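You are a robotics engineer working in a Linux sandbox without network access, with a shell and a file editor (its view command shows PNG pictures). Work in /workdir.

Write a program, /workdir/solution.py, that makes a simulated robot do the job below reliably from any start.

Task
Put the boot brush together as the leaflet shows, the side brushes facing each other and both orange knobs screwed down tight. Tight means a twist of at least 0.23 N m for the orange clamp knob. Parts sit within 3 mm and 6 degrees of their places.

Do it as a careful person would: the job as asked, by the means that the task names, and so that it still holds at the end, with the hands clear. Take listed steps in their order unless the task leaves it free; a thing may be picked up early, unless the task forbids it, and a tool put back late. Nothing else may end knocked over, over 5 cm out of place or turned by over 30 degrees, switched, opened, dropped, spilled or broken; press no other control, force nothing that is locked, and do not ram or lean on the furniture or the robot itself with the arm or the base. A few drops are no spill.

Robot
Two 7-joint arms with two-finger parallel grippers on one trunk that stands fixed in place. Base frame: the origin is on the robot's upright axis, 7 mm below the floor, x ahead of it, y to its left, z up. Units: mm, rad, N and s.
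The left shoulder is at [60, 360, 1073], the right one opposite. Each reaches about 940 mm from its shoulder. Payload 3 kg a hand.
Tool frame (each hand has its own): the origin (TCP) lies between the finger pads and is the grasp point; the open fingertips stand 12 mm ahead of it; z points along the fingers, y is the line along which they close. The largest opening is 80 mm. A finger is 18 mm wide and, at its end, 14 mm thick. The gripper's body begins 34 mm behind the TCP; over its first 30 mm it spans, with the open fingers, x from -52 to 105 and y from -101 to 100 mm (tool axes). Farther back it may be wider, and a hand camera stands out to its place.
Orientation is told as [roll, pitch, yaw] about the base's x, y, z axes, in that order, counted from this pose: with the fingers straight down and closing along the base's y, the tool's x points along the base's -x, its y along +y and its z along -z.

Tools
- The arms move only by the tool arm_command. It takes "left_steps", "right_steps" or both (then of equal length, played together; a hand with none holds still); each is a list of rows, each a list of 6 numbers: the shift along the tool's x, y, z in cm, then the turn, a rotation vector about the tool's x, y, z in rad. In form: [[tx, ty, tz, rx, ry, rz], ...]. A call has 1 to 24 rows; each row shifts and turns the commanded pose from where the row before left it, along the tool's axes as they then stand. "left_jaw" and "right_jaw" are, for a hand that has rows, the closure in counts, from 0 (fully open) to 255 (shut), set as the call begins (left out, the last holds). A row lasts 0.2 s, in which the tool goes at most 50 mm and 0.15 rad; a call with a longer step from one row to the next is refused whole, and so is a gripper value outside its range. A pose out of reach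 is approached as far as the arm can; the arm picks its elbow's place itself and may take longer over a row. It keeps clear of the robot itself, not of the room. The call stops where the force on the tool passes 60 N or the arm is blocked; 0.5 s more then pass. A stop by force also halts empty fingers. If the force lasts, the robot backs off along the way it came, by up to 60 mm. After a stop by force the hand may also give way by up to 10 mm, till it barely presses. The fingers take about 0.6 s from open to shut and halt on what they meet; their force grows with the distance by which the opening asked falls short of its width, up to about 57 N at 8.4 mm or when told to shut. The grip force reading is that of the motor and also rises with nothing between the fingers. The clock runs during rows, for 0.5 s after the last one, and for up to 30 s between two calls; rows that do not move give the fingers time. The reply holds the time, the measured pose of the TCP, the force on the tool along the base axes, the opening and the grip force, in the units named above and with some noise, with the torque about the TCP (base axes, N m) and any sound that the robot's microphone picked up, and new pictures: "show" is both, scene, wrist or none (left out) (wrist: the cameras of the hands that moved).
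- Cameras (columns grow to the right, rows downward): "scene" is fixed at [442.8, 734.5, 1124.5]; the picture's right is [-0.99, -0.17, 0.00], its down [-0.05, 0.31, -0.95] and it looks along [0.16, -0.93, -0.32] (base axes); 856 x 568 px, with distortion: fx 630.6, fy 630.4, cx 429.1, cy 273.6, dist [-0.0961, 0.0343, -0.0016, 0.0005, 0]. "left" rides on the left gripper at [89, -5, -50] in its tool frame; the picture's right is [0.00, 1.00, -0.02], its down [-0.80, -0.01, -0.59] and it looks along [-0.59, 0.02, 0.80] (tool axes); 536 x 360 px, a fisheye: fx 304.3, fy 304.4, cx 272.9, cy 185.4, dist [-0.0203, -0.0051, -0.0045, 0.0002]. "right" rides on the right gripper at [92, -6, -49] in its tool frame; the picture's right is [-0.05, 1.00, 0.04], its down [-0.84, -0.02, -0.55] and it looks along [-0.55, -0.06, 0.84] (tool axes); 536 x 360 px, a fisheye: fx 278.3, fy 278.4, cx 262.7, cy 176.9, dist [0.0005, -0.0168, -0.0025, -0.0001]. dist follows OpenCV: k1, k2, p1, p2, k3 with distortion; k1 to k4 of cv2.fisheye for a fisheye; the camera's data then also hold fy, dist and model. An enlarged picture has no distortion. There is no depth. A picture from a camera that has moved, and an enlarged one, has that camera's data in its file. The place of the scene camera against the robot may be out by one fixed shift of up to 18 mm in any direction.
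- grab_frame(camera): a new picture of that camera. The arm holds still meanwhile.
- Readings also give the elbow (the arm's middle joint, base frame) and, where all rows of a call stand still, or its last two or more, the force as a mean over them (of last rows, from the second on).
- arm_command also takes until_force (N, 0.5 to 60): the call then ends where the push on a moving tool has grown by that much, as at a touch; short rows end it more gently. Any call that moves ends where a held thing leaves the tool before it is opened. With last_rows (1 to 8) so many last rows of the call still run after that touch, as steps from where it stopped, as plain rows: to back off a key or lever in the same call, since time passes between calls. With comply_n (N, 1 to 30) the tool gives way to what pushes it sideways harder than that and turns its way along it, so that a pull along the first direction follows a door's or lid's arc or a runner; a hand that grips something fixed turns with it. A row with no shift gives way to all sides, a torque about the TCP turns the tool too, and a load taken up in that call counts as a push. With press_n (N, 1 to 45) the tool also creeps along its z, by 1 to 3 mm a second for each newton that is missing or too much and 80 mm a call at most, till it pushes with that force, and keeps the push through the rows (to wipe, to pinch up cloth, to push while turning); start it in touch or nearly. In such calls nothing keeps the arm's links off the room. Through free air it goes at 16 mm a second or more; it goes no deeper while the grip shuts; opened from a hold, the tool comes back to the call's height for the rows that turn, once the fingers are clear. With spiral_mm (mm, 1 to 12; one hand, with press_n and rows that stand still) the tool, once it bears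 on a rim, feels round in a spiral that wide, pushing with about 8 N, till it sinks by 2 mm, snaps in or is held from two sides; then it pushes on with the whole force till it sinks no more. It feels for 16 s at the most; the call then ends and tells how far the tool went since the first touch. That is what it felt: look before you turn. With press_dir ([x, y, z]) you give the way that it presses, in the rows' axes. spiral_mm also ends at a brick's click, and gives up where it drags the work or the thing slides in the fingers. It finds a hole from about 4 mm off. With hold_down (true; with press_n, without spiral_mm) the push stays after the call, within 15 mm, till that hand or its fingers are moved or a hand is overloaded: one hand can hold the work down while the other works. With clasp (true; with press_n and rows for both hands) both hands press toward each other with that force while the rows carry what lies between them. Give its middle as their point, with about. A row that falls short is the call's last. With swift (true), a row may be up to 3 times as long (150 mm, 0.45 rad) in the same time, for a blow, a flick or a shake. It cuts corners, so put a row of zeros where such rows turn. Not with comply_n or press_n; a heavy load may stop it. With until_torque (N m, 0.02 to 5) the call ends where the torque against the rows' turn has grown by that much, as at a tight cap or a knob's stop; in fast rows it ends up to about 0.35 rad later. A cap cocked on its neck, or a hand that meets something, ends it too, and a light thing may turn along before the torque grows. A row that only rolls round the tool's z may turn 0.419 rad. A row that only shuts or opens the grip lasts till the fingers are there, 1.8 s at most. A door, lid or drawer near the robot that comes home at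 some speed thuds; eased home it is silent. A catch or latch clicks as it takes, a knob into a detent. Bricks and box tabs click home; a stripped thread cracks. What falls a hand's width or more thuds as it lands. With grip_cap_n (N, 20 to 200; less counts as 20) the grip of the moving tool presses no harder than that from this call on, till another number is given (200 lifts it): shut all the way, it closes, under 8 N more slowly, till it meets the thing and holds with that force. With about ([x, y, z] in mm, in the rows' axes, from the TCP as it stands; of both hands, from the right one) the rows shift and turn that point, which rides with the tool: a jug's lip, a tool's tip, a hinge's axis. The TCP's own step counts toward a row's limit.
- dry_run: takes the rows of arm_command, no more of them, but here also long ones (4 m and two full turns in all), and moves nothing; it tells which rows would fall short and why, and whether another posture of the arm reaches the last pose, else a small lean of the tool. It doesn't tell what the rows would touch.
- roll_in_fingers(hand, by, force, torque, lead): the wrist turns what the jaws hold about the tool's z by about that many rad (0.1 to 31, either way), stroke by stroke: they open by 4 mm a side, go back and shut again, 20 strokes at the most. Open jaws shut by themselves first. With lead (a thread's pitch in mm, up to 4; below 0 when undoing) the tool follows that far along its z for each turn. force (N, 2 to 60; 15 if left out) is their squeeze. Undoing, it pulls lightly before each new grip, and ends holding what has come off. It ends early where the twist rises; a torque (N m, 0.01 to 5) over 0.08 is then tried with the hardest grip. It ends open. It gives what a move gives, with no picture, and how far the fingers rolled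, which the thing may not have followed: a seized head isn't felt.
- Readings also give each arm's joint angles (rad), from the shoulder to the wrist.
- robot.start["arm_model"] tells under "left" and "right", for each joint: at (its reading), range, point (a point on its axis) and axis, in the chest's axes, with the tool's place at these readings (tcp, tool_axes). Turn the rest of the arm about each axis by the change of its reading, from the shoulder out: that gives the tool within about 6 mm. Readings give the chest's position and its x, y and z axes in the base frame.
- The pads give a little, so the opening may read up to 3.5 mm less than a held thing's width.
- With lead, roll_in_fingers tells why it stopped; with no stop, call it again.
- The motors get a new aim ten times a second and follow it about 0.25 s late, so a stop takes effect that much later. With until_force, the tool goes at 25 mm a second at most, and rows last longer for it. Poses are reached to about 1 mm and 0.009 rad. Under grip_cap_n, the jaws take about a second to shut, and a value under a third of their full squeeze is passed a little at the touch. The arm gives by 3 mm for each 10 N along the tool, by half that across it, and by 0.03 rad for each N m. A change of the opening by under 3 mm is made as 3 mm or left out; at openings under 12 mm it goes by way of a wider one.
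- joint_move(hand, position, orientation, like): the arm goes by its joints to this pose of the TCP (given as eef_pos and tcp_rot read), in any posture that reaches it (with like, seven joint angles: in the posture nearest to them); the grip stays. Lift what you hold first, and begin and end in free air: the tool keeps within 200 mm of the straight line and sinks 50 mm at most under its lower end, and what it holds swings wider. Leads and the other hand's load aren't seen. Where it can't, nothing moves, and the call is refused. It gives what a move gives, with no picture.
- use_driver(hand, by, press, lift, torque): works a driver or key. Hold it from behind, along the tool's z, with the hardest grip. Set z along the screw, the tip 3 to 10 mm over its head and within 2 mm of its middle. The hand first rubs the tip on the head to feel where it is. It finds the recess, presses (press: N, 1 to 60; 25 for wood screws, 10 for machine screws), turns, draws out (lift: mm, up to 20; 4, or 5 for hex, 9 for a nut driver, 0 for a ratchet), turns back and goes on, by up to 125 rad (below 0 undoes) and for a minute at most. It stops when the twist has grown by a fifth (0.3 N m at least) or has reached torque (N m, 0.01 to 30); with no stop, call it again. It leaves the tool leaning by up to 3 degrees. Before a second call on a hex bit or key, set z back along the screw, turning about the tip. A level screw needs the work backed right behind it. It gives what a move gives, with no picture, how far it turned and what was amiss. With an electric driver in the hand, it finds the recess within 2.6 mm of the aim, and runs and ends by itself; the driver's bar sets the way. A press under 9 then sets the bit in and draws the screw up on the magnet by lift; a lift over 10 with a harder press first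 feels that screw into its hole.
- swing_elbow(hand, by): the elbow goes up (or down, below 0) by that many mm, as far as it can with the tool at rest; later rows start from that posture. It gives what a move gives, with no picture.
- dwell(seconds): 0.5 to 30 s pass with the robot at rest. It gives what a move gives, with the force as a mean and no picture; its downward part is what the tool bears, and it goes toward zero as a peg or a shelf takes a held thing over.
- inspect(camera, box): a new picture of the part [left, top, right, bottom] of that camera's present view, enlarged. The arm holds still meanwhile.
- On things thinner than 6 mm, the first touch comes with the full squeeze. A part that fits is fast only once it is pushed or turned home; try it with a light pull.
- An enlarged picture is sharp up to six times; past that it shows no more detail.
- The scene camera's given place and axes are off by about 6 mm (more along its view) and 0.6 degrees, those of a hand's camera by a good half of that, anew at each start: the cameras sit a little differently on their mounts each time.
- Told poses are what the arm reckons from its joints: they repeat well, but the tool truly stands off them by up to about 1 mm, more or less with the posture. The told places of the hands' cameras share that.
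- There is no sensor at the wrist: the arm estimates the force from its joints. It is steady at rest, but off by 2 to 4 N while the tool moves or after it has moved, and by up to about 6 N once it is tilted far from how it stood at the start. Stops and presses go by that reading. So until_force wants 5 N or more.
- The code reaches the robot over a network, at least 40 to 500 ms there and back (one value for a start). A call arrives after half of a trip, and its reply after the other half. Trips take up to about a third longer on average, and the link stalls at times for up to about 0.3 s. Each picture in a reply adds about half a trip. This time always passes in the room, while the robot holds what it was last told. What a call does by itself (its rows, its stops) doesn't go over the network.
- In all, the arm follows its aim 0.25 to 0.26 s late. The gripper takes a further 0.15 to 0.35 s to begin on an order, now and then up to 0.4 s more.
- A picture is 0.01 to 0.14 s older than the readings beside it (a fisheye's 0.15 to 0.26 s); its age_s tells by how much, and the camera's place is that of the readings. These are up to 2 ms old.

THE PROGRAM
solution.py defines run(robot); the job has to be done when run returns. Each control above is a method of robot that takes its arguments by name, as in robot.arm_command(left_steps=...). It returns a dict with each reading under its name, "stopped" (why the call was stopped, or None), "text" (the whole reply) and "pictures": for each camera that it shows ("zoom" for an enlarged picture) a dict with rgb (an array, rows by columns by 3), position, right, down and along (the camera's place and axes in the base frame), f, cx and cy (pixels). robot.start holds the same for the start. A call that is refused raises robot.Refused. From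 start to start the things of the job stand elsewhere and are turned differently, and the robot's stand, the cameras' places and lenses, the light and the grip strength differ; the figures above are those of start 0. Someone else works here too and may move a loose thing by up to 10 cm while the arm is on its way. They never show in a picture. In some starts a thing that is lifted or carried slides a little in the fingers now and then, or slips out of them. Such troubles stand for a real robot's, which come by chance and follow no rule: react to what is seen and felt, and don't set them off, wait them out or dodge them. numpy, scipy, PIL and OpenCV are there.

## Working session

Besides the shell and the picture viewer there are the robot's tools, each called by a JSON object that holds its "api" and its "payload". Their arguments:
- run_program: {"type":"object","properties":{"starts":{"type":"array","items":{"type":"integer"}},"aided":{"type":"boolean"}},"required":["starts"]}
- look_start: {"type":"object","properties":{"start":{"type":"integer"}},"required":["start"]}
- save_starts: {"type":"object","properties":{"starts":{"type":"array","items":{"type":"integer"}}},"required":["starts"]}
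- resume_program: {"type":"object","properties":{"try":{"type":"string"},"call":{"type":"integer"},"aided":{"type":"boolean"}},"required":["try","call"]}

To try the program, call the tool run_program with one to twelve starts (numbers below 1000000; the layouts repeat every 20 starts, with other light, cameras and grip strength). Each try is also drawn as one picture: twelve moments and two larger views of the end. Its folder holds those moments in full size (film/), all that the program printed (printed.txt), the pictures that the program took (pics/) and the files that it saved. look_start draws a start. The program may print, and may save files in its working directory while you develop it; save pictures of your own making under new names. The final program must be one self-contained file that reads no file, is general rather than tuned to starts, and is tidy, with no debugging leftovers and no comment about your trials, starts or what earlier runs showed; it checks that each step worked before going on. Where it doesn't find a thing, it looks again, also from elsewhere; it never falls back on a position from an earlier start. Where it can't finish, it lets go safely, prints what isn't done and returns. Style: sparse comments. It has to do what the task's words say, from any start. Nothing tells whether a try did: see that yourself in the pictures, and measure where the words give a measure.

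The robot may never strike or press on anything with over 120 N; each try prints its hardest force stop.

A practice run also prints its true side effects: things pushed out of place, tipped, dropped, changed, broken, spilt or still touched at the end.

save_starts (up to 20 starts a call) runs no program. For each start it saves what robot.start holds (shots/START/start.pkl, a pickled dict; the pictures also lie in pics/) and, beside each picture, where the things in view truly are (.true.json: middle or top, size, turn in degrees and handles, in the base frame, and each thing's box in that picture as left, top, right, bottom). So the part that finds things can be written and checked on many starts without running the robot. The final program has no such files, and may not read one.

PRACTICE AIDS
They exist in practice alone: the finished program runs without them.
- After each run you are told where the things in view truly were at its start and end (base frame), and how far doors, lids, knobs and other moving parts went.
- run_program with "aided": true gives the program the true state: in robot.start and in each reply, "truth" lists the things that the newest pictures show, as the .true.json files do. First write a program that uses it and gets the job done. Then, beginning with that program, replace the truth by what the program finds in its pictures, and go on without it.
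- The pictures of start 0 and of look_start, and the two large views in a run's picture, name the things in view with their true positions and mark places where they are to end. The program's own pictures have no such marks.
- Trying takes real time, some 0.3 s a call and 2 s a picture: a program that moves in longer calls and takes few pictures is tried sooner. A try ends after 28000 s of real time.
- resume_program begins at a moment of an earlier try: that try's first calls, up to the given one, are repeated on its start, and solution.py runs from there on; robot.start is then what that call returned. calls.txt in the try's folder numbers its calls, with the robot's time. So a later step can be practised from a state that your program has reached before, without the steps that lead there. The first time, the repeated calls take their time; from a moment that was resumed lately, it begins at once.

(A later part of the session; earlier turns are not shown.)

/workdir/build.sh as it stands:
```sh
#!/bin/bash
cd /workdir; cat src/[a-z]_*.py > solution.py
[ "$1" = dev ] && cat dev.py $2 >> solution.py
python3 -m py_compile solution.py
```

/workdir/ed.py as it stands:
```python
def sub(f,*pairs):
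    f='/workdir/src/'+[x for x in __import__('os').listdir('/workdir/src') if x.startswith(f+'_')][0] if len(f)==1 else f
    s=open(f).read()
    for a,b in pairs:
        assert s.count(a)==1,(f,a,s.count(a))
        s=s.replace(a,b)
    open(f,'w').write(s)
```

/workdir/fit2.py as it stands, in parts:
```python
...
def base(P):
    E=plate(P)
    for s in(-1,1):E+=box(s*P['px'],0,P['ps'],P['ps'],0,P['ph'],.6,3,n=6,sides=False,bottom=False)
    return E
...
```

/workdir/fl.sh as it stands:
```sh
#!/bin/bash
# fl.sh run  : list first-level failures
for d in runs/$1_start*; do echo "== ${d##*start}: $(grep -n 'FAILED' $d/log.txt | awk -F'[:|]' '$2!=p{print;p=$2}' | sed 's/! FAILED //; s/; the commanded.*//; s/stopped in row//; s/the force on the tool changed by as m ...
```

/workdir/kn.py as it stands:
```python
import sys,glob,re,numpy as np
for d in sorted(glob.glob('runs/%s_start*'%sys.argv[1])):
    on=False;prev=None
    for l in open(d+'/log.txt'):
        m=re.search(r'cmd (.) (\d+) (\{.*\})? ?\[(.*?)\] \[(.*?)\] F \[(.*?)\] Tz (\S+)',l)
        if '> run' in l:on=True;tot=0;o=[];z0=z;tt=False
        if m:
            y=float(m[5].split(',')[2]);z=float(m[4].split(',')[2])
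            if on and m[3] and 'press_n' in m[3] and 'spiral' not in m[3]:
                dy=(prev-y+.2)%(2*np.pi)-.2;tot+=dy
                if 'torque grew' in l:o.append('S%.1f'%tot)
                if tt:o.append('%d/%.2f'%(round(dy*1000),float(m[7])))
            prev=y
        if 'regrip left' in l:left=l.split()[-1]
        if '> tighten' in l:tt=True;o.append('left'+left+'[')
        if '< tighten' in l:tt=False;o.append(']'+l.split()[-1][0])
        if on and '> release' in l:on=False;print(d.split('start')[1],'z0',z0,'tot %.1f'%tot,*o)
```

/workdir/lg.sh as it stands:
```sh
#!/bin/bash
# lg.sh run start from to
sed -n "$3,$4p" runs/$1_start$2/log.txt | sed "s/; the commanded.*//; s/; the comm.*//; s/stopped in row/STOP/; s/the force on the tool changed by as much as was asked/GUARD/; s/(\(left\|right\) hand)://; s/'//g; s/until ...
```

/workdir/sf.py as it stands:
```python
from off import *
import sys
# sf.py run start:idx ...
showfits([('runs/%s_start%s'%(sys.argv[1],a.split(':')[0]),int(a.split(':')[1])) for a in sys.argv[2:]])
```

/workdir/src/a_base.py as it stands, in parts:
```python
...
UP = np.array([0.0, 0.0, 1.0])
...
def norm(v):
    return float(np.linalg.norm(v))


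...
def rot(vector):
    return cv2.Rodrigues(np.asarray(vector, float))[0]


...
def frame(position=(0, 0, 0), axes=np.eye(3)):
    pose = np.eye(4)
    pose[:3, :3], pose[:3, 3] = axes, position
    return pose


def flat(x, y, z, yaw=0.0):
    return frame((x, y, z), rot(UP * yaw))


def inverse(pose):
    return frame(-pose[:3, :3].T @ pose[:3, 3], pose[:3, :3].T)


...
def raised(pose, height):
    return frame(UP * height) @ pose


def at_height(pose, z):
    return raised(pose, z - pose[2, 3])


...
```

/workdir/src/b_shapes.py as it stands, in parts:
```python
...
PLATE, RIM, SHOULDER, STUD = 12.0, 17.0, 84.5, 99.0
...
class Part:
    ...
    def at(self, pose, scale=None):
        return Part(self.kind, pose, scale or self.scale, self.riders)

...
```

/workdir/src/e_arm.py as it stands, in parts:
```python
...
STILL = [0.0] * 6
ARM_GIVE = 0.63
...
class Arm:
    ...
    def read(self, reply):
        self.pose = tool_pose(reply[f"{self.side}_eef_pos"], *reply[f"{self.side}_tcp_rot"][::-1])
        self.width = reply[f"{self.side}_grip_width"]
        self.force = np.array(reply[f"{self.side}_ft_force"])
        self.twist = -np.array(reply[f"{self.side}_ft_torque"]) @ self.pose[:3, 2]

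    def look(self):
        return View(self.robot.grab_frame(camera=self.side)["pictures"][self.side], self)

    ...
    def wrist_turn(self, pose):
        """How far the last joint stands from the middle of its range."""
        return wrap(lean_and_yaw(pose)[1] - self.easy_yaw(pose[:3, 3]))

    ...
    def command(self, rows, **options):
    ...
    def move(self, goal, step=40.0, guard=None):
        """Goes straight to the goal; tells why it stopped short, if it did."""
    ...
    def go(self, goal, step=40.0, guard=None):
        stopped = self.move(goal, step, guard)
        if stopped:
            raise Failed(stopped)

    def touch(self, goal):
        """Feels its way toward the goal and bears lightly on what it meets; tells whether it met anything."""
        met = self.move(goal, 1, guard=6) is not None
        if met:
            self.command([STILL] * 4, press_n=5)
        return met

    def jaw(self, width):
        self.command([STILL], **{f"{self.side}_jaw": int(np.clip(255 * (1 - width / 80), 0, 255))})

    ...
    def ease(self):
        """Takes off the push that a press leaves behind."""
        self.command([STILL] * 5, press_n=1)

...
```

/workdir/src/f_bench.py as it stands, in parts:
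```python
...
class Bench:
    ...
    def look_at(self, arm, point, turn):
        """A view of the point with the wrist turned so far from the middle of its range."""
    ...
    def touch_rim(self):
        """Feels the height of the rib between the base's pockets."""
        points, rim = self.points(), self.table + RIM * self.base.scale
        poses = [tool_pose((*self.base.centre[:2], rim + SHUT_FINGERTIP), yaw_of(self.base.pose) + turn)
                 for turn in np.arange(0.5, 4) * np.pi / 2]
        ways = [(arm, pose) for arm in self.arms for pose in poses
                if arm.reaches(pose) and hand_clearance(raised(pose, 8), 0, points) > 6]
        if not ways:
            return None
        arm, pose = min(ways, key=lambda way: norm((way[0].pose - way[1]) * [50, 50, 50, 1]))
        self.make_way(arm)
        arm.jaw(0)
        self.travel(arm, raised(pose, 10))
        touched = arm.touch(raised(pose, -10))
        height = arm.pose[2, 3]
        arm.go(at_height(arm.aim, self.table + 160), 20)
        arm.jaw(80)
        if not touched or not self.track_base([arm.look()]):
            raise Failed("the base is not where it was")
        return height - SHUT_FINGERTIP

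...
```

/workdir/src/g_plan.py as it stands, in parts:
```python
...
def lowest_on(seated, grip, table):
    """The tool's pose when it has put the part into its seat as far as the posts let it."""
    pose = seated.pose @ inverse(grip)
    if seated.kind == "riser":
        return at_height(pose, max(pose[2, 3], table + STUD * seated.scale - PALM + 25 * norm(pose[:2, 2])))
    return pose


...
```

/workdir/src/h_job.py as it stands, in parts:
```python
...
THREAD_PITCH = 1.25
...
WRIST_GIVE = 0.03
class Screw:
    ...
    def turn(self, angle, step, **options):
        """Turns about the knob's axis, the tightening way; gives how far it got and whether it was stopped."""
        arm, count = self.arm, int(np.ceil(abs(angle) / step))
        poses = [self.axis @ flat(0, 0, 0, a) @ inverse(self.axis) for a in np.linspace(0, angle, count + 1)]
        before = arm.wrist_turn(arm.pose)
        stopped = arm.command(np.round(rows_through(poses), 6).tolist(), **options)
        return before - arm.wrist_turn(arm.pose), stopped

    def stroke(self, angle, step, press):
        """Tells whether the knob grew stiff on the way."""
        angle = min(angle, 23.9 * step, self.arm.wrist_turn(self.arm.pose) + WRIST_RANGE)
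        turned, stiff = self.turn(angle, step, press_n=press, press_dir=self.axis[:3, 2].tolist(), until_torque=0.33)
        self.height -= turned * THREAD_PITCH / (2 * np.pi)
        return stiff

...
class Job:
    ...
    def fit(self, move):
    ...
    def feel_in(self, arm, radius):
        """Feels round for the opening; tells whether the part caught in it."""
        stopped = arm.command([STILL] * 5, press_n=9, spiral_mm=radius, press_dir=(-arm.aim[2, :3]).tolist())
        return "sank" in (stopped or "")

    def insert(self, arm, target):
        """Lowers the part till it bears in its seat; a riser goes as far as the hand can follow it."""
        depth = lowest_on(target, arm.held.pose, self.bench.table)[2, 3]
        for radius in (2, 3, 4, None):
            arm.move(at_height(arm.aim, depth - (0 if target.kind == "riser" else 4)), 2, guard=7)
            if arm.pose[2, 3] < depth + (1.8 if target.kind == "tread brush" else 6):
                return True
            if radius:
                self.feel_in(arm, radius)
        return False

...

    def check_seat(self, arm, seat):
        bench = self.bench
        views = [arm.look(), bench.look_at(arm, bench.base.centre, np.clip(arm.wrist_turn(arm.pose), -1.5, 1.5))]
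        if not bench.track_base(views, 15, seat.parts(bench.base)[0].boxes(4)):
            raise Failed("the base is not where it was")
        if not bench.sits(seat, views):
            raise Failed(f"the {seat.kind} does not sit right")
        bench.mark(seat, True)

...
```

```bash
cd /workdir && python3 - <<'E'
from ed import sub
sub('h',("views = [arm.look(), bench.look_at(","views = [bench.look(arm), bench.look_at("))
E
./fl.sh 025; grep -n "> take" runs/025_start6/log.txt runs/025_start116/log.txt; for s in 100 103 4 6 7 108 109 110 112 114 15 116; do echo -n "$s: "; grep "track_base" runs/025_start$s/log.txt | sed -n 3p | sed 's/.*sup/sup/; s/d \[.*ERR/ERR/'; done
```

```text
== 100: 
== 103: 
== 108: 
== 109: 
== 110: 
== 112: 
== 114: 
== 116: 
== 15: 
== 4: 
== 6: 120:57|130 insert the right arm fell short of its goal;187:99|218 insert the right arm fell short of its goal;
== 7: 
runs/025_start6/log.txt:99:45|91 > take 
runs/025_start6/log.txt:166:87|180 > take 
runs/025_start6/log.txt:233:129|268 > take 
runs/025_start116/log.txt:94:46|104 > take 
100: sup 0.72 n 64 ERR [-0.6  0.4  0.7] 0.1 tilt 0
103: sup 1.00 n 65 ERR [0.6 1.6 0.4] 0.7 tilt 0
4: sup 0.96 n 52 ERR [0.3 0.4 1.3] 0.4 tilt 0
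6: sup 0.97 n 80 ERR [0.8 1.2 2.3] 0.2 tilt 0
7: sup 1.00 n 51 ERR [-0.1 -0.7  1.6] 0.3 tilt 0
108: sup 0.94 n 81 ERR [0.2 0.3 1.9] 0.0 tilt 0
109: sup 0.92 n 51 ERR [ 1.  -1.4  1.7] -0.1 tilt 0
110: sup 0.97 n 65 ERR [-0.2 -0.7  1.2] 0.1 tilt 0
112: sup 0.99 n 70 ERR [ 0.7 -1.3  1.1] 0.1 tilt 0
114: sup 0.95 n 55 ERR [-0.4  0.2  1.3] -0.3 tilt 0
15: sup 1.00 n 50 ERR [-1.1  0.4  1.2] -0.3 tilt 0
116: sup 0.97 n 73 ERR [ 0.5 -0.1  1.9] 0.2 tilt 0
```

```bash
cd /workdir && ./lg.sh 025 6 88 122 170 | grep -v "fit#"; echo; ./lg.sh 025 116 104 125 170
```

```text
41|75 > step tread brush
41|75 > approach tread brush
41|75 > next_move 
41|75 < next_move right cost 5.1 open 61 at [582. -13. 760.] lean [0. 0 0.] -> seat [713.1 -63.1 750.8] y73.3 t0.0
42|83 cmd r 1 {right_jaw: 59} [743.5 -72.7 902.2] [0.0 -0.002 -2.651] F [0.3 0.0 -1.3] Tz -0.03 w 61.6 
43|87 cmd r 20 [582.0 -13.4 899.8] [0.0 -0.003 1.429] F [-0.6 -1.0 -1.0] Tz -0.14 w 61.6 
44|91 cmd r 4 {force: 12} [582.4 -13.1 819.7] [0.0 -0.003 1.431] F [1.6 1.8 -0.5] Tz -0.07 w 61.6 
45|91 > next_move 
45|91 < next_move right cost -0.1 open 61 at [582. -13. 760.] lean [0. 0 0.] -> seat [713.1 -63.1 750.8] y73.3 t0.0
45|91 > take 
46|93 cmd r 1 {right_jaw: 59} [582.4 -13.1 819.8] [0.0 -0.003 1.431] F [1.6 1.8 -0.6] Tz -0.07 w 61.6 
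47|94 cmd r 2 {force: 12} [582.4 -13.1 819.8] [0.0 -0.003 1.431] F [1.5 1.8 -0.6] Tz -0.08 w 61.6 
48|97 cmd r 3 {force: 10} [582.5 -12.9 760.1] [-0.002 0.002 1.436] F [0.8 -1.0 -0.1] Tz -0.05 w 61.6 
49|99 cmd r 1 {right_jaw: 255} [582.3 -13.0 760.0] [-0.002 0.002 1.436] F [0.5 -0.7 0.7] Tz -0.06 w 41.6 
49|99 > fit 
49|99 > line_up right tread brush tread brush[713.1 -63.1 750.8] y73.3 t0.0
50|101 cmd r 7 [581.6 -12.8 879.6] [-0.002 0.002 1.436] F [0.4 0.3 -1.4] Tz -0.22 w 41.6 
51|103 cmd r 7 [712.7 -63.1 880.1] [-0.003 -0.002 1.28] F [1.0 -0.5 0.3] Tz 0.02 w 41.6 
52|107 cmd r 4 {force: 12} [712.9 -62.6 794.9] [-0.003 -0.002 1.28] F [0.7 1.3 -0.8] Tz 0.06 w 41.6 
54|108 cmd r 2 {force: 12} [714.0 -62.6 795.1] [-0.004 -0.002 1.281] F [0.3 0.9 -0.9] Tz -0.02 w 41.6 
54|108 > insert right tread brush[713.4 -62.7 750.8] y73.2 t0.0
55|111 cmd r 15 {force: 7} [713.9 -62.2 776.1] [-0.004 -0.002 1.281] F [0.4 1.1 -1.8] Tz 0.01 w 41.6 STOP 12 GUARD
55|111 > feel_in right 
56|129 cmd r 5 {press_n: 9 spiral_mm: 2} [709.5 -67.7 771.3] [0.002 0.002 1.267] F [-2.0 1.0 2.1] Tz -0.9 w 41.6 [the right tool went since the first touch: [-4.5 -4.9 -0
56|129 < feel_in False
57|130 cmd r 3 {force: 7} [709.5 -67.6 771.2] [0.0 0.002 1.267] F [-1.8 1.3 5.4] Tz -0.87 w 41.6 
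57|130 ! FAILED insert the right arm fell short of its goal
57|130 ! FAILED fit the right arm fell short of its goal
57|130 ! FAILED step the right arm fell short of its goal

54|122 fit#55 check_hold tread brush sup 1.00 n 21 d [0.3 -0.1 -0.3 0 0 0 ] [643.5 -25.9 773. ] y-82.7 t0.3 ERR [-0.4 0 -0.3] 0.3
54|122 fit#56 check_hold tread brush sup 1.00 n 21 d [0.3 -0.1 -0.4 0 -0.2 0 ] [643.5 -26. 773.1] y-82.7 t0.1 ERR [-0.4 0 -0.1] 0.3
54|122 fit#57 track_base base sup 0.97 n 73 d [0.9 -0.5 0 0 0 0 ] [675.5 -22.1 738. ] y97.2 t0.0 ERR [0.5 -0.1 1.9] 0.2
54|122 fit#58 track_base base sup 0.97 n 73 d [0.9 -0.5 0 0 0 0 ] [675.5 -22.1 738. ] y97.2 t0.0 ERR [0.5 -0.1 1.9] 0.2
55|124 cmd l 2 {force: 12} [644.3 -26.3 791.9] [-0.001 0.003 -1.443] F [2.1 -0.3 -0.1] Tz 0.01 w 40.1 
55|124 > insert left tread brush[644.7 -26. 749.2] y-82.8 t0.0
56|128 cmd l 15 {force: 7} [644.7 -25.8 772.9] [-0.001 0.002 -1.445] F [0.2 -1.4 -0.2] Tz -0.08 w 40.1 STOP 13 GUARD
56|128 > feel_in left 
57|145 cmd l 5 {press_n: 9 spiral_mm: 2} [642.5 -24.8 768.4] [-0.003 -0.004 -1.419] F [-2.9 -1.0 6.6] Tz -0.22 w 40.1 [the left tool went since the first touch: [-2.1 0.8
57|145 < feel_in False
58|146 cmd l 2 {force: 7} [642.7 -24.3 768.3] [-0.003 -0.004 -1.421] F [0.8 -0.6 0.8] Tz 0.03 w 40.1 STOP 2 GUARD
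58|146 < insert True
58|146 > release left
59|148 cmd l 1 {left_jaw: 103} [642.8 -24.4 768.2] [-0.003 -0.004 -1.421] F [1.4 -0.6 1.0] Tz -0.03 w 47.2 
60|150 cmd l 5 [643.4 -23.9 798.2] [-0.003 -0.004 -1.421] F [1.5 0.6 -0.2] Tz -0.07 w 47.2 
61|151 cmd l 5 [643.5 -24.6 897.4] [-0.003 -0.004 -1.421] F [1.6 -1.4 0.1] Tz -0.07 w 47.2 
61|151 > check_seat left tread brush
63|153 cmd l 3 [667.7 17.2 902.4] [-0.002 -0.003 -1.398] F [0.0 -0.6 1.3] Tz -0.05 w 47.2 
64|153 fit#59 track_base base sup 0.88 n 292 d [-2.7 1.5 0 0 0 1. ] [672.7 -20.7 738. ] y98.2 t0.0 ERR [-0.3 0.3 1.9] 0.2
64|153 fit#60 track_base base sup 0.88 n 292 d [-2.7 1.5 0 0 0 1. ] [672.7 -20.7 738. ] y98.2 t0.0 ERR [-0.3 0.3 1.9] 0.2
64|153 fit#61 sits tread brush sup 1.00 n 16 d [0.6 0.3 0.2 0 0 0 ] [642.7 -24.8 749.4] y98.2 t0.0 ERR [-0.3 0.2 0.2] 0.2
64|153 fit#62 sits tread brush sup 1.00 n 16 d [0.6 0.3 0.3 0 0 0 ] [642.7 -24.8 749.5] y98.2 t0.0 ERR [-0.3 0.2 0.3] 0.2
```

```bash
cd /workdir && python3 - <<'E'
from ed import sub
sub('e',("if norm(error[:3, 3]) > 7 or","if norm(error[:3, 3]) > 7 + ARM_GIVE * (guard or 0) or"),
('''        if met:
            self.command([STILL] * 4, press_n=5)
        return met
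''','''        if met:
            self.press(5)
        return met

    def press(self, force, spiral=0):
        """Presses straight down, maybe feeling round for an opening; gives the height reached."""
        options = {"spiral_mm": spiral} if spiral else {}
        self.command([STILL] * 5, press_n=force, press_dir=(-self.aim[2, :3]).tolist(), **options)
        return self.pose[2, 3]
'''),
("        self.command([STILL] * 5, press_n=1)\n","        self.press(1)\n"))
sub('h',('''    def feel_in(self, arm, radius):
        """Feels round for the opening; tells whether the part caught in it."""
        stopped = arm.command([STILL] * 5, press_n=9, spiral_mm=radius, press_dir=(-arm.aim[2, :3]).tolist())
        return "sank" in (stopped or "")

''',''),
('''        for radius in (2, 3, 4, None):
            arm.move(at_height(arm.aim, depth - (0 if target.kind == "riser" else 4)), 2, guard=7)
            if arm.pose[2, 3] < depth + (1.8 if target.kind == "tread brush" else 6):
                return True
            if radius:
                self.feel_in(arm, radius)
        return False
''','''        enough = depth + (2 if target.kind == "tread brush" else 6)
        for spiral in (0, 2, 3, 4, 0):
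            arm.move(at_height(arm.aim, depth - (0 if target.kind == "riser" else 4)), 2, guard=7)
            height = arm.pose[2, 3]
            if height > enough:
                height = arm.press(9, spiral)
                arm.ease()
            if height <= enough:
                return True
        return False
'''),
('''        for radius in (3, 4):
            if arm.pose[2, 3] > level - 1.5:
                self.feel_in(arm, radius)
''','''        for spiral in (3, 4):
            if arm.pose[2, 3] > level - 1.5:
                arm.press(9, spiral)
'''))
E
./build.sh dev
```

```text
(no output)
```

{"api": "run_program", "payload": {"starts": [6,15], "aided": true}}

```text
start 6: the program ran to its end; ended at 921 s after 453 calls; force stops 0; side effects: none; picture: runs/026_start6/film.png
truly, at the start (base frame, mm): boot brush base middle [743.0, -73.0, 786.0], turned -107.0 degrees; flat tread brush middle [582.0, -14.0, 758.0], turned 82.0 degrees; black riser middle [524.0, 156.0, 759.0], turned 149.0 degrees; dark side brush middle [558.0, -175.0, 754.0], turned -177.0 degrees; flat tread brush middle [734.0, 240.0, 758.0], turned -82.0 degrees; black riser middle [728.0, -262.0, 759.0], turned 9.0 degrees; dark side brush middle [839.0, -286.0, 754.0], turned 38.0 degrees; orange clamp knob middle [627.0, -206.0, 747.0], turned -94.0 degrees; orange clamp knob middle [639.0, -268.0, 747.0], turned -178.0 degrees; silver stud middle [569.0, 338.0, 761.0], turned -117.0 degrees; red heel stud middle [590.0, 378.0, 763.0], turned -117.0 degrees; long stud block middle [600.0, 398.0, 748.0], turned -117.0 degrees; silver stud middle [610.0, 418.0, 761.0], turned -117.0 degrees; silver stud middle [631.0, 458.0, 761.0], turned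 -117.0 degrees; short stud block middle [591.0, 588.0, 748.0], turned -91.0 degrees
truly, at the end (base frame, mm): boot brush base middle [742.0, -76.0, 786.0], turned -108.0 degrees; flat tread brush middle [711.0, -66.0, 769.0], turned 72.0 degrees; black riser middle [769.0, 11.0, 771.0], turned 72.0 degrees; dark side brush middle [718.0, -152.0, 807.0], turned 72.0 degrees; flat tread brush middle [772.0, -86.0, 769.0], turned 72.0 degrees; black riser middle [714.0, -163.0, 771.0], turned 73.0 degrees; dark side brush middle [766.0, -2.0, 807.0], turned -108.0 degrees; orange clamp knob middle [769.0, 10.0, 830.0], turned -147.0 degrees; orange clamp knob middle [714.0, -163.0, 830.0], turned -16.0 degrees; red heel stud middle [590.0, 378.0, 763.0], turned -117.0 degrees; silver stud middle [569.0, 338.0, 761.0], turned -117.0 degrees; silver stud middle [610.0, 418.0, 761.0], turned -117.0 degrees; long stud block middle [600.0, 398.0, 748.0], turned -117.0 degrees
1 the tread brush does not sit right

start 15: the program ran to its end; ended at 881 s after 447 calls; force stops 0; side effects: none; picture: runs/026_start15/film.png
truly, at the start (base frame, mm): boot brush base middle [768.0, -138.0, 791.0], turned 100.0 degrees; flat tread brush middle [570.0, 12.0, 762.0], turned -87.0 degrees; black riser middle [861.0, 49.0, 764.0], turned 0.0 degrees; dark side brush middle [721.0, 60.0, 758.0], turned -147.0 degrees; flat tread brush middle [565.0, -190.0, 762.0], turned 2.0 degrees; black riser middle [487.0, -309.0, 764.0], turned -96.0 degrees; dark side brush middle [761.0, -355.0, 758.0], turned 150.0 degrees; orange clamp knob middle [623.0, 131.0, 751.0], turned 147.0 degrees; orange clamp knob middle [502.0, -386.0, 751.0], turned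 -163.0 degrees; silver stud middle [588.0, 205.0, 765.0], turned -129.0 degrees; red heel stud middle [616.0, 239.0, 767.0], turned -129.0 degrees; silver stud middle [645.0, 274.0, 765.0], turned -129.0 degrees; long stud block middle [630.0, 257.0, 751.0], turned -129.0 degrees
truly, at the end (base frame, mm): boot brush base middle [858.0, -169.0, 791.0], turned 39.0 degrees; flat tread brush middle [880.0, -195.0, 774.0], turned -141.0 degrees; black riser middle [785.0, -228.0, 775.0], turned 39.0 degrees; dark side brush middle [795.0, -220.0, 812.0], turned 39.0 degrees; flat tread brush middle [839.0, -144.0, 774.0], turned 39.0 degrees; black riser middle [932.0, -110.0, 775.0], turned -141.0 degrees; dark side brush middle [922.0, -118.0, 812.0], turned -141.0 degrees; orange clamp knob middle [785.0, -228.0, 837.0], turned 4.0 degrees; orange clamp knob middle [931.0, -110.0, 837.0], turned 57.0 degrees; short stud block middle [674.0, 497.0, 751.0], turned -86.0 degrees; silver stud middle [645.0, 274.0, 765.0], turned -129.0 degrees; silver stud middle [673.0, 309.0, 765.0], turned -129.0 degrees; red heel stud middle [616.0, 239.0, 767.0], turned -129.0 degrees; long stud block middle [630.0, 257.0, 751.0], turned -129.0 degrees; silver stud middle [588.0, 205.0, 765.0], turned -129.0 degrees; orange nozzle middle [697.0, 704.0, 787.0], turned -97.0 degrees
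1 the base is not where it was
```

```bash
cd /workdir && ./fl.sh 026; python3 kn.py 026; grep -n "> run\|> tighten\|> start_knob\|> release" runs/026_start15/log.txt | tail -12 | tr '\n' ' '
```

```text
== 15: 629:400|796 check_seat the base is not where it was;
== 6: 235:128|257 check_seat the tread brush does not sit right;
15 z0 855.7 tot 46.1 S45.9 left-0.1[ 4/0.12 84/0.32 93/0.59 11/0.38 ]T
15 z0 861.8 tot 47.2 S45.7 left-0.3[ -4/-0.02 87/0.11 96/0.68 100/0.43 108/0.18 102/0.18 92/0.36 100/0.47 102/0.44 14/0.18 ]F S47.1 left-0.4[ -2/-0.07 67/1.08 29/-0.08 ]T
15 z0 842.6 tot 0.1 S0.0 left1.8[ 0/-0.16 55/1.24 34/0.49 ]T
6 z0 845.4 tot 39.3 S38.9 left-0.4[ 1/0.11 91/0.24 95/0.31 93/0.55 98/0.63 14/0.26 ]T
6 z0 846.0 tot 39.2 S38.8 left-0.5[ 0/-0.02 92/0.41 99/0.19 95/0.52 93/0.65 10/0.42 ]T
378:200|410 > start_knob right knob[750.2 -45.5 827.8] y54.7 t0.0 387:207|423 > run 467:276|568 > tighten 473:280|572 > release right 508:299|604 > start_knob right knob[ 779.  -229.8  827.8] y53.5 t0.0 517:306|616 > run 597:375|766 > tighten 616:391|787 > tighten 621:394|791 > release right 682:432|858 > run 689:437|865 > tighten 694:440|869 > release right 
```

```bash
cd /workdir && ./lg.sh 026 15 508 519 150; echo ...;  ./lg.sh 026 15 586 630 150;  ./lg.sh 026 15 682 698 150
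```

```text
299|604 > start_knob right knob[779. -229.8 827.8] y53.5 t0.0
300|606 cmd r 2 {force: 7} [777.8 -234.7 866.5] [0.0 0.002 2.904] F [-0.4 0.1 1.2] Tz 0.08 w 30.1 
301|608 cmd r 15 {force: 6} [778.9 -234.5 864.8] [0.0 0.002 2.904] F [0.0 0.4 1.4] Tz 0.04 w 30.1 STOP 7 GUARD
302|610 cmd r 5 {press_n: 5} [778.2 -234.4 864.8] [0.0 0.002 2.896] F [-1.1 0.8 4.0] Tz -0.07 w 30.1 
303|611 cmd r 2 [776.8 -234.8 869.7] [0.0 0.002 2.896] F [-1.0 1.5 1.0] Tz -0.08 w 30.1 
304|612 cmd r 2 [778.9 -229.9 870.1] [0.0 0.002 2.896] F [-0.7 0.5 0.4] Tz -0.13 w 30.1 
305|615 cmd r 18 {force: 6} [779.7 -230.4 861.8] [0.0 0.002 2.896] F [-0.8 0.0 0.9] Tz 0.01 w 30.1 STOP 12 GUARD
306|616 cmd r 5 {press_n: 5} [779.7 -230.4 861.8] [0.0 0.002 2.896] F [-2.1 -2.0 4.7] Tz 0.03 w 30.1 
306|616 < start_knob True
306|616 > run
307|622 cmd r 23 {press_n: 6 torque: 0.33} [779.3 -229.7 861.0] [-0.001 0.002 -0.249] F [-2.2 -0.5 6.2] Tz -0.15 w 30.1 
308|624 cmd r 4 {press_n: 8 torque: 0.33} [779.9 -229.4 860.6] [-0.002 0.0 -1.587] F [-3.9 -1.4 7.8] Tz -0.1 w 30.1 
...
366|748 cmd r 12 [779.1 -229.5 846.9] [0.002 0.002 3.136] F [-0.9 0.0 0.0] Tz -0.09 w 44.3 
367|750 cmd r 1 {right_jaw: 255} [779.1 -230.2 846.9] [0.002 0.0 3.129] F [-1.9 0.0 0.5] Tz -0.1 w 30.4 
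368|752 cmd r 10 {press_n: 20 torque: 0.33} [780.9 -228.8 846.6] [0.001 0.002 1.929] F [-3.3 1.0 19.3] Tz -0.17 w 30.4 
369|756 cmd r 10 {press_n: 20 torque: 0.33} [782.5 -229.1 846.5] [0.0 0.002 0.724] F [-0.1 0.3 20.7] Tz 0.02 w 30.4 
370|758 cmd r 10 {press_n: 20 torque: 0.33} [783.1 -230.8 846.2] [0.004 -0.003 -0.351] F [-1.5 0.2 2.2] Tz -0.43 w 30.4 STOP 10 the torque grew by the
370|758 regrip left -0.3
371|760 cmd r 5 {press_n: 1} [783.0 -230.9 846.2] [0.004 -0.004 -0.344] F [0.8 2.8 -0.4] Tz -0.26 w 30.4 
372|762 cmd r 1 {right_jaw: 114} [783.0 -230.9 846.2] [0.004 -0.004 -0.344] F [-1.1 0.5 -0.2] Tz -0.02 w 44.3 
373|762 cmd r 2 [783.1 -231.1 846.0] [-0.002 0.005 -0.344] F [-1.0 0.7 0.7] Tz 0.0 w 44.3 
374|765 cmd r 8 [783.4 -230.9 846.1] [-0.002 0.0 2.806] F [-0.6 0.3 0.1] Tz -0.09 w 44.3 
375|766 cmd r 1 {right_jaw: 255} [783.5 -231.1 845.8] [-0.002 0.0 2.801] F [-0.5 -1.3 2.2] Tz -0.27 w 30.4 
375|766 > tighten
376|768 cmd r 2 {press_n: 28} [784.8 -230.4 846.0] [-0.002 0.005 2.805] F [-5.9 -3.4 19.9] Tz -0.02 w 30.4 
377|769 cmd r 2 {press_n: 28} [785.1 -230.4 845.9] [0.0 0.005 2.718] F [-9.2 -2.4 27.0] Tz 0.11 w 30.4 
378|770 cmd r 2 {press_n: 28} [785.8 -230.1 845.4] [-0.002 0.007 2.622] F [-9.0 -2.4 29.7] Tz 0.68 w 30.4 
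379|771 cmd r 2 {press_n: 28} [786.0 -230.0 845.3] [-0.004 0.008 2.522] F [-5.7 -1.7 29.2] Tz 0.43 w 30.4 
380|772 cmd r 2 {press_n: 28} [786.8 -228.2 845.3] [-0.009 0.01 2.414] F [2.1 3.7 24.1] Tz 0.18 w 30.4 
381|773 cmd r 2 {press_n: 28} [787.2 -228.9 845.1] [-0.009 0.01 2.312] F [-1.0 0.0 27.3] Tz 0.18 w 30.4 
382|774 cmd r 2 {press_n: 28} [787.2 -229.0 845.0] [-0.009 0.009 2.22] F [-5.7 0.0 28.7] Tz 0.36 w 30.4 
383|775 cmd r 2 {press_n: 28} [787.1 -230.3 844.8] [-0.007 0.007 2.12] F [1.9 -0.5 27.8] Tz 0.47 w 30.4 
384|776 cmd r 2 {press_n: 28} [786.9 -228.7 844.7] [-0.007 0.005 2.018] F [-3.5 0.8 25.1] Tz 0.44 w 30.4 
385|778 cmd r 5 {press_n: 1} [783.1 -229.9 844.6] [-0.003 0.002 2.004] F [-0.6 -0.9 6.0] Tz 0.18 w 30.4 
385|778 < tighten False
386|780 cmd r 10 {press_n: 20 torque: 0.33} [785.4 -230.1 844.7] [-0.004 0.0 1.386] F [-0.5 -1.6 -0.2] Tz -0.12 w 30.4 STOP 7 the torque grew by the a
386|780 regrip left -0.4
387|781 cmd r 5 {press_n: 1} [785.8 -229.6 844.8] [0.0 0.0 1.386] F [-3.1 -0.9 2.4] Tz 0.35 w 30.4 
388|782 cmd r 1 {right_jaw: 114} [786.2 -229.1 845.6] [0.0 -0.002 1.388] F [-0.9 0.4 0.2] Tz -0.09 w 44.3 
389|784 cmd r 3 [786.2 -229.3 848.3] [0.0 -0.002 1.388] F [-0.1 -0.1 -0.6] Tz -0.05 w 44.3 
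390|785 cmd r 4 [785.8 -229.6 848.6] [-0.002 0.001 2.967] F [-0.9 0.3 -0.2] Tz -0.1 w 44.3 
391|787 cmd r 1 {right_jaw: 255} [785.5 -229.2 848.6] [-0.002 0.0 2.962] F [-0.5 1.6 0.6] Tz -0.46 w 30.4 
391|787 > tighten
392|788 cmd r 2 {press_n: 28} [786.4 -229.0 848.5] [-0.002 0.005 2.964] F [-8.3 -0.2 19.0] Tz -0.07 w 30.4 
393|789 cmd r 2 {press_n: 28} [788.0 -227.9 848.5] [0.003 0.009 2.897] F [-7.9 -1.0 25.1] Tz 1.08 w 30.4 
394|791 cmd r 5 {press_n: 1} [785.8 -228.4 848.6] [0.0 0.0 2.868] F [0.0 4.7 2.6] Tz -0.08 w 30.4 
394|791 < tighten True
394|791 > release right
395|792 cmd r 1 {right_jaw: 109} [785.8 -229.3 848.1] [0.0 0.0 2.859] F [-0.5 1.0 0.7] Tz -0.01 w 45.6 
396|794 cmd r 5 [786.0 -228.7 878.3] [0.0 0.0 2.859] F [-1.1 0.3 0.0] Tz -0.04 w 45.6 
397|794 cmd r 2 [785.9 -229.0 903.0] [0.0 0.002 2.859] F [-1.0 -0.4 0.5] Tz -0.16 w 45.6 
397|794 > check_seat right knob
399|796 cmd r 4 [799.3 -157.3 907.9] [0.0 -0.004 2.592] F [-1.2 1.4 0.2] Tz -0.14 w 45.6 
400|796 fit#129 track_base base sup 0.18 n 108 d [-0.1 -1.8 0 0 0 0.1] [765. -139. 742.1] y98.6 t0.0 ERR [-93. 30. 3.8] 59.6
400|796 fit#130 track_base base sup 0.25 n 106 d [7.2 8.7 0 0 0 -0.2] [772.2 -128.6 742.1] y98.4 t0.0 ERR [-85.8 40.4 3.8] 59.4
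400|796 ! FAILED check_seat the base is not where it was
400|796 ! FAILED fit the base is not where it was
432|858 > run
433|858 cmd r 23 {press_n: 6 torque: 0.33} [786.3 -229.7 842.6] [0.002 -0.002 2.885] F [-2.9 -3.4 0.8] Tz 0.03 w 30.4 STOP 2 the torque grew by the am
433|858 regrip left 1.8
434|860 cmd r 5 {press_n: 1} [786.0 -228.9 842.6] [0.002 0.0 2.883] F [1.1 -3.2 1.1] Tz -0.28 w 30.4 
435|862 cmd r 1 {right_jaw: 113} [786.2 -228.4 842.6] [0.002 -0.002 2.883] F [0.0 -0.2 -0.1] Tz -0.01 w 44.6 
436|863 cmd r 3 [785.2 -228.0 845.7] [0.002 -0.002 2.883] F [-0.3 0.1 0.3] Tz -0.09 w 44.6 
437|865 cmd r 1 {right_jaw: 255} [785.1 -228.1 845.6] [0.002 -0.002 2.885] F [-1.7 -1.8 2.8] Tz -0.14 w 30.4 
437|865 > tighten
438|866 cmd r 2 {press_n: 28} [786.1 -227.6 845.5] [0.002 0.002 2.885] F [-7.0 -1.8 17.4] Tz -0.16 w 30.4 
439|867 cmd r 2 {press_n: 28} [787.1 -226.7 845.6] [0.002 0.011 2.83] F [-9.4 -2.3 28.0] Tz 1.24 w 30.4 
440|869 cmd r 5 {press_n: 1} [784.8 -227.3 845.3] [-0.002 0.002 2.796] F [0.0 2.1 1.1] Tz 0.49 w 30.4 
440|869 < tighten True
440|869 > release right
441|870 cmd r 1 {right_jaw: 107} [785.0 -228.6 844.3] [-0.002 0.002 2.787] F [0.8 -0.6 0.9] Tz -0.07 w 46.5 
442|872 cmd r 5 [784.8 -228.1 874.1] [-0.002 0.002 2.787] F [-0.3 1.6 -0.1] Tz -0.16 w 46.5 
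443|873 cmd r 3 [784.9 -228.1 902.1] [-0.002 0.002 2.787] F [-0.3 -0.1 0.7] Tz -0.18 w 46.5 
443|873 > check_seat right knob
```

```bash
cd /workdir && python3 - <<'E'
from ed import sub
sub('h',('''        self.height = (arm.pose @ self.axis)[2, 3]
''','''        self.height, self.lag = (arm.pose @ self.axis)[2, 3], 0.0
'''),
('''        """Turns about the knob's axis, the tightening way; gives how far it got and whether it was stopped."""''',
'''        """Turns about the knob's axis, the tightening way; tells whether it was stopped."""'''),
('''        return before - arm.wrist_turn(arm.pose), stopped
''','''        turned = before - arm.wrist_turn(arm.pose)
        self.height -= max(turned, 0) * THREAD_PITCH / (2 * np.pi)
        self.lag += angle - turned
        return stopped

    def twist(self):
        """The torque on the knob; how far the wrist lags behind its aim backs the noisy reading."""
        return 0.6 * (self.lag - 0.003) / WRIST_GIVE + 0.4 * self.arm.twist
'''),
('''        turned, stiff = self.turn(angle, step, press_n=press, press_dir=self.axis[:3, 2].tolist(), until_torque=0.33)
        self.height -= turned * THREAD_PITCH / (2 * np.pi)
        return stiff
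''','''        return self.turn(angle, step, press_n=press, press_dir=self.axis[:3, 2].tolist(), until_torque=0.33)
'''),
('''        arm.jaw(0)
        if abs(arm.width - self.width)''','''        arm.jaw(0)
        self.lag = 0.0
        if abs(arm.width - self.width)'''),
('''        """Turns on in small steps, pressing the base down; the wrist's give backs the noisy torque reading."""
        self.arm.command([STILL] * 2, press_n=28)
        lag, twists, tight = -0.003, [], False
        while len(twists) < 8 and not tight:
            lag += 0.1 - self.turn(0.1, 0.05, press_n=28)[0]
            twists.append(0.6 * lag / WRIST_GIVE + 0.4 * self.arm.twist)
            tight = sum(twists[-2:]) / 2 > 0.5 or sum(twists[-4:]) / 4 > 0.36
''','''        """Turns on in small steps, pressing the base down so that it does not turn along."""
        self.arm.press(32)
        twists, tight = [], False
        while len(twists) < 8 and not tight:
            self.turn(0.1, 0.05, press_n=32 + len(twists))
            twists.append(self.twist())
            tight = any(sum(twists[-count:]) / count > least for count, least in ((2, 0.46), (3, 0.37), (5, 0.31)))
'''),
('''            stiff = self.stroke(2 * np.pi, 0.4, 8) if left > 3 else self.stroke(1.2, 0.12, 20)
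''','''            if left > 2.5:
                stiff = self.stroke(2 * np.pi, 0.4, 8)
            else:
                stiff = self.stroke(1.0, 0.12, 26) or self.twist() > 0.2
'''))
E
./lg.sh 026 6 222 236 170; python3 sf.py 026 6:$(sed -n 233p runs/026_start6/log.txt | sed 's/.*fit#\([0-9]*\).*/\1/')
```

```text
121|249 cmd r 5 {press_n: 9 spiral_mm: 2} [771.5 -85.7 771.4] [0.0 -0.002 1.272] F [0.3 0.0 0.5] Tz 0.04 w 41.6 STOP 5 it sank and bears again or is held from two sides
122|251 cmd r 5 {press_n: 1} [771.8 -85.8 771.4] [0.0 -0.002 1.272] F [0.5 -0.2 0.3] Tz -0.05 w 41.6 
122|251 < insert True
122|251 > release right
123|252 cmd r 1 {right_jaw: 106} [771.6 -85.8 771.1] [0.002 -0.002 1.272] F [1.8 0.9 -0.9] Tz -0.1 w 46.4 
124|254 cmd r 5 [772.2 -85.4 800.9] [0.002 -0.002 1.272] F [0.5 -0.7 0.2] Tz -0.1 w 46.4 
125|255 cmd r 5 [772.1 -86.5 899.3] [0.002 -0.002 1.272] F [0.5 0.8 0.7] Tz 0.13 w 46.4 
125|255 > check_seat right tread brush
127|257 cmd r 3 [733.6 -111.4 904.3] [-0.002 0.0 1.298] F [0.0 0.9 0.8] Tz -0.07 w 46.4 
128|257 fit#80 track_base base sup 1.00 n 40 d [-2.4 -3.3 0 0 0 -0.1] [741.3 -75.3 739. ] y73.1 t0.0 ERR [0.3 0.7 2.2] 0.1
128|257 fit#81 track_base base sup 1.00 n 41 d [-2.3 -3.3 0 0 0 -0.1] [741.4 -75.4 739. ] y73.1 t0.0 ERR [0.4 0.6 2.2] 0.1
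128|257 fit#82 sits tread brush sup 1.00 n 16 d [-2.1 -3.2 0.4 0 0 -0.4] [772. -84.4 751. ] y72.8 t0.0 ERR [1. 1.6 1.3] -0.2
128|257 fit#83 sits tread brush sup 1.00 n 12 d [-2.3 -3.4 -0.3 0 0 -0.4] [771.9 -84.6 750.3] y72.8 t0.0 ERR [0.9 1.4 0.6] -0.2
128|257 ! FAILED check_seat the tread brush does not sit right
128|257 ! FAILED fit the tread brush does not sit right
```

View /workdir/tmp/a.png

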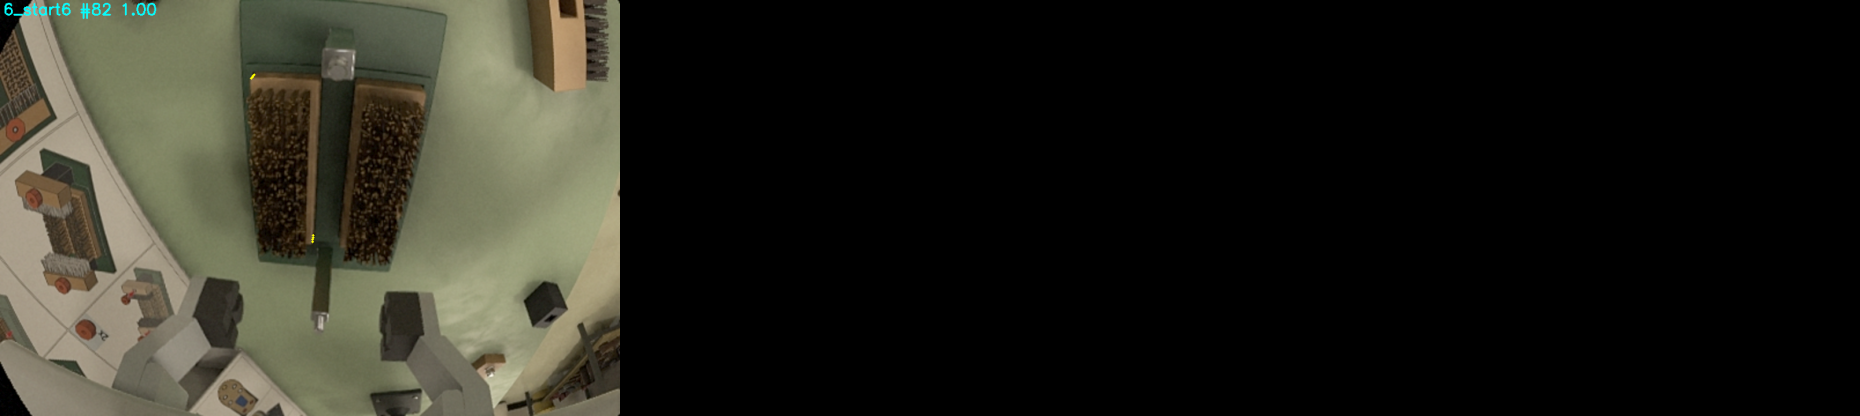

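```bash
cd /workdir && python3 - <<'E'
from ed import sub
sub('h',('''        views = [bench.look(arm), bench.look_at(arm, bench.base.centre, np.clip(arm.wrist_turn(arm.pose), -1.5, 1.5))]
''','''        turn = arm.wrist_turn(arm.pose)
        views = [bench.look(arm), bench.look_at(arm, bench.base.centre, turn - np.copysign(1.3, turn))]
'''))
sub('f',('''        if fit.support > 0.6 and fit.visible > 40:
            self.base = fit.part
        return fit.support > 0.6 or fit.visible < 25''','''        if fit.support > 0.6 and fit.visible >= 25:
            self.base = fit.part
        return fit.support > 0.6 or fit.visible < 25'''))
E
grep -c "def twist" src/h_job.py; ./build.sh dev; ./lg.sh 026 6 209 222 170
```

```text
1
112|224 cmd r 7 [592.0 48.8 878.8] [0.002 0.0 -0.628] F [-1.0 0.4 -2.1] Tz 0.05 w 41.6 
113|228 cmd r 17 [774.7 -81.5 879.0] [-0.002 0.002 1.276] F [0.4 -0.1 -1.1] Tz 0.03 w 41.6 
114|233 cmd r 4 {force: 12} [774.2 -81.0 794.5] [-0.002 0.002 1.282] F [1.0 -0.5 0.3] Tz -0.14 w 41.6 
115|233 fit#76 check_hold tread brush sup 1.00 n 21 d [0. 1.1 0.3 0 0 0 ] [773.3 -80.5 773.9] y-106.5 t0.1 ERR [-0.8 0.5 1.1] 0.5
115|233 fit#77 check_hold tread brush sup 1.00 n 21 d [-0.1 1.1 0.5 0 0.3 0 ] [773.3 -80.5 773.7] y-106.5 t0.3 ERR [-0.7 0.6 0.9] 0.5
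115|233 fit#78 track_base base sup 0.80 n 15 d [-1. 0.1 0 0 0 0.3] [742.7 -72. 739. ] y73.5 t0.0 ERR [-0.3 1. 2.2] 0.5
115|233 fit#79 track_base base sup 1.00 n 15 d [-2.9 -0.4 0 0 0 1.6] [740.8 -72.5 739. ] y74.8 t0.0 ERR [-2.2 0.5 2.2] 1.8
116|234 cmd r 2 {force: 12} [775.0 -81.4 794.4] [0.0 0.002 1.282] F [-0.4 -0.9 -0.8] Tz 0.07 w 41.6 
116|234 > insert right tread brush[774.1 -81.2 750.6] y-106.8 t0.0
117|237 cmd r 15 {force: 7} [774.9 -81.4 776.3] [-0.002 0.0 1.282] F [0.1 0.4 -1.0] Tz -0.02 w 41.6 STOP 13 GUARD
118|239 cmd r 5 {press_n: 9} [774.8 -81.4 776.2] [-0.002 -0.002 1.281] F [-6.2 -2.4 8.2] Tz -0.01 w 41.6 
119|240 cmd r 5 {press_n: 1} [774.8 -81.5 776.2] [-0.002 0.0 1.283] F [-0.5 0.3 -0.1] Tz -0.1 w 41.6 
120|242 cmd r 6 {force: 7} [774.6 -81.5 776.1] [-0.002 0.0 1.283] F [-0.9 0.4 -0.3] Tz -0.03 w 41.6 STOP 4 GUARD
121|249 cmd r 5 {press_n: 9 spiral_mm: 2} [771.5 -85.7 771.4] [0.0 -0.002 1.272] F [0.3 0.0 0.5] Tz 0.04 w 41.6 STOP 5 it sank and bears again or is held from two sides
```

```bash
cd /workdir && python3 - <<'E'
from ed import sub
s=open('src/h_job.py').read()
a=s.index("    def insert(self, arm, target):");b=s.index("    def check_seat(")
s=s[:a]+'''    def work_in(self, arm, bottom, enough):
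        """Lowers the tool below that height. On a rim it hops about before it slides, which may drag the base."""
        centre = arm.aim
        for hop in range(1, 12):
            arm.move(at_height(arm.aim, bottom), 2, guard=7)
            height = arm.pose[2, 3]
            if height < enough:
                return True
            shift = rot(UP * 2.4 * hop) @ [0.5 + 0.6 * np.sqrt(hop), 0, 0]
            arm.go(at_height(arm.aim, height + 2.5))
            arm.go(at_height(frame(shift) @ centre @ flat(0, 0, 0, 0.005 * np.sin(4 * hop)), height + 2.5))
        height = arm.press(9, spiral=4)
        arm.go(at_height(arm.aim, height))
        return height < enough

    def insert(self, arm, target):
        """Lowers the part till it bears in its seat; a riser goes as far as the hand can follow it."""
        depth = lowest_on(target, arm.held.pose, self.bench.table)[2, 3]
        bottom = depth - (0 if target.kind == "riser" else 4)
        return self.work_in(arm, bottom, depth + (2 if target.kind == "tread brush" else 6))

    def start_knob(self, arm, target):
        """Sets the knob on its stud, which has entered when the knob sinks deeper than it does off centre."""
        tip = at_height(target.pose, self.bench.table + STUD * target.scale) @ inverse(arm.held.pose)
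        aside = tip @ frame((0, 5, 0))
        arm.move(raised(aside, 6), guard=7)
        if not arm.move(raised(aside, -10), 1.5, guard=6):
            return False
        level = arm.pose[2, 3]
        arm.held = arm.held.at(inverse(at_height(tip, level)) @ tip @ arm.held.pose)
        arm.go(at_height(aside, level + 4))
        arm.go(at_height(tip, level + 4))
        return self.work_in(arm, level - 16, level - 1.5) and arm.pose[2, 3] > level - 8

'''+s[b:]
open('src/h_job.py','w').write(s)
s=open('src/e_arm.py').read()
a=s.index("    def touch(");b=s.index("    def press(")
open('src/e_arm.py','w').write(s[:a]+s[b:])
sub('f',('''        touched = arm.touch(raised(pose, -10))
        height = arm.pose[2, 3]
''','''        touched = arm.move(raised(pose, -10), 1, guard=6)
        height = arm.press(5) if touched else None
'''))
E
./build.sh dev
```

```text
(no output)
```

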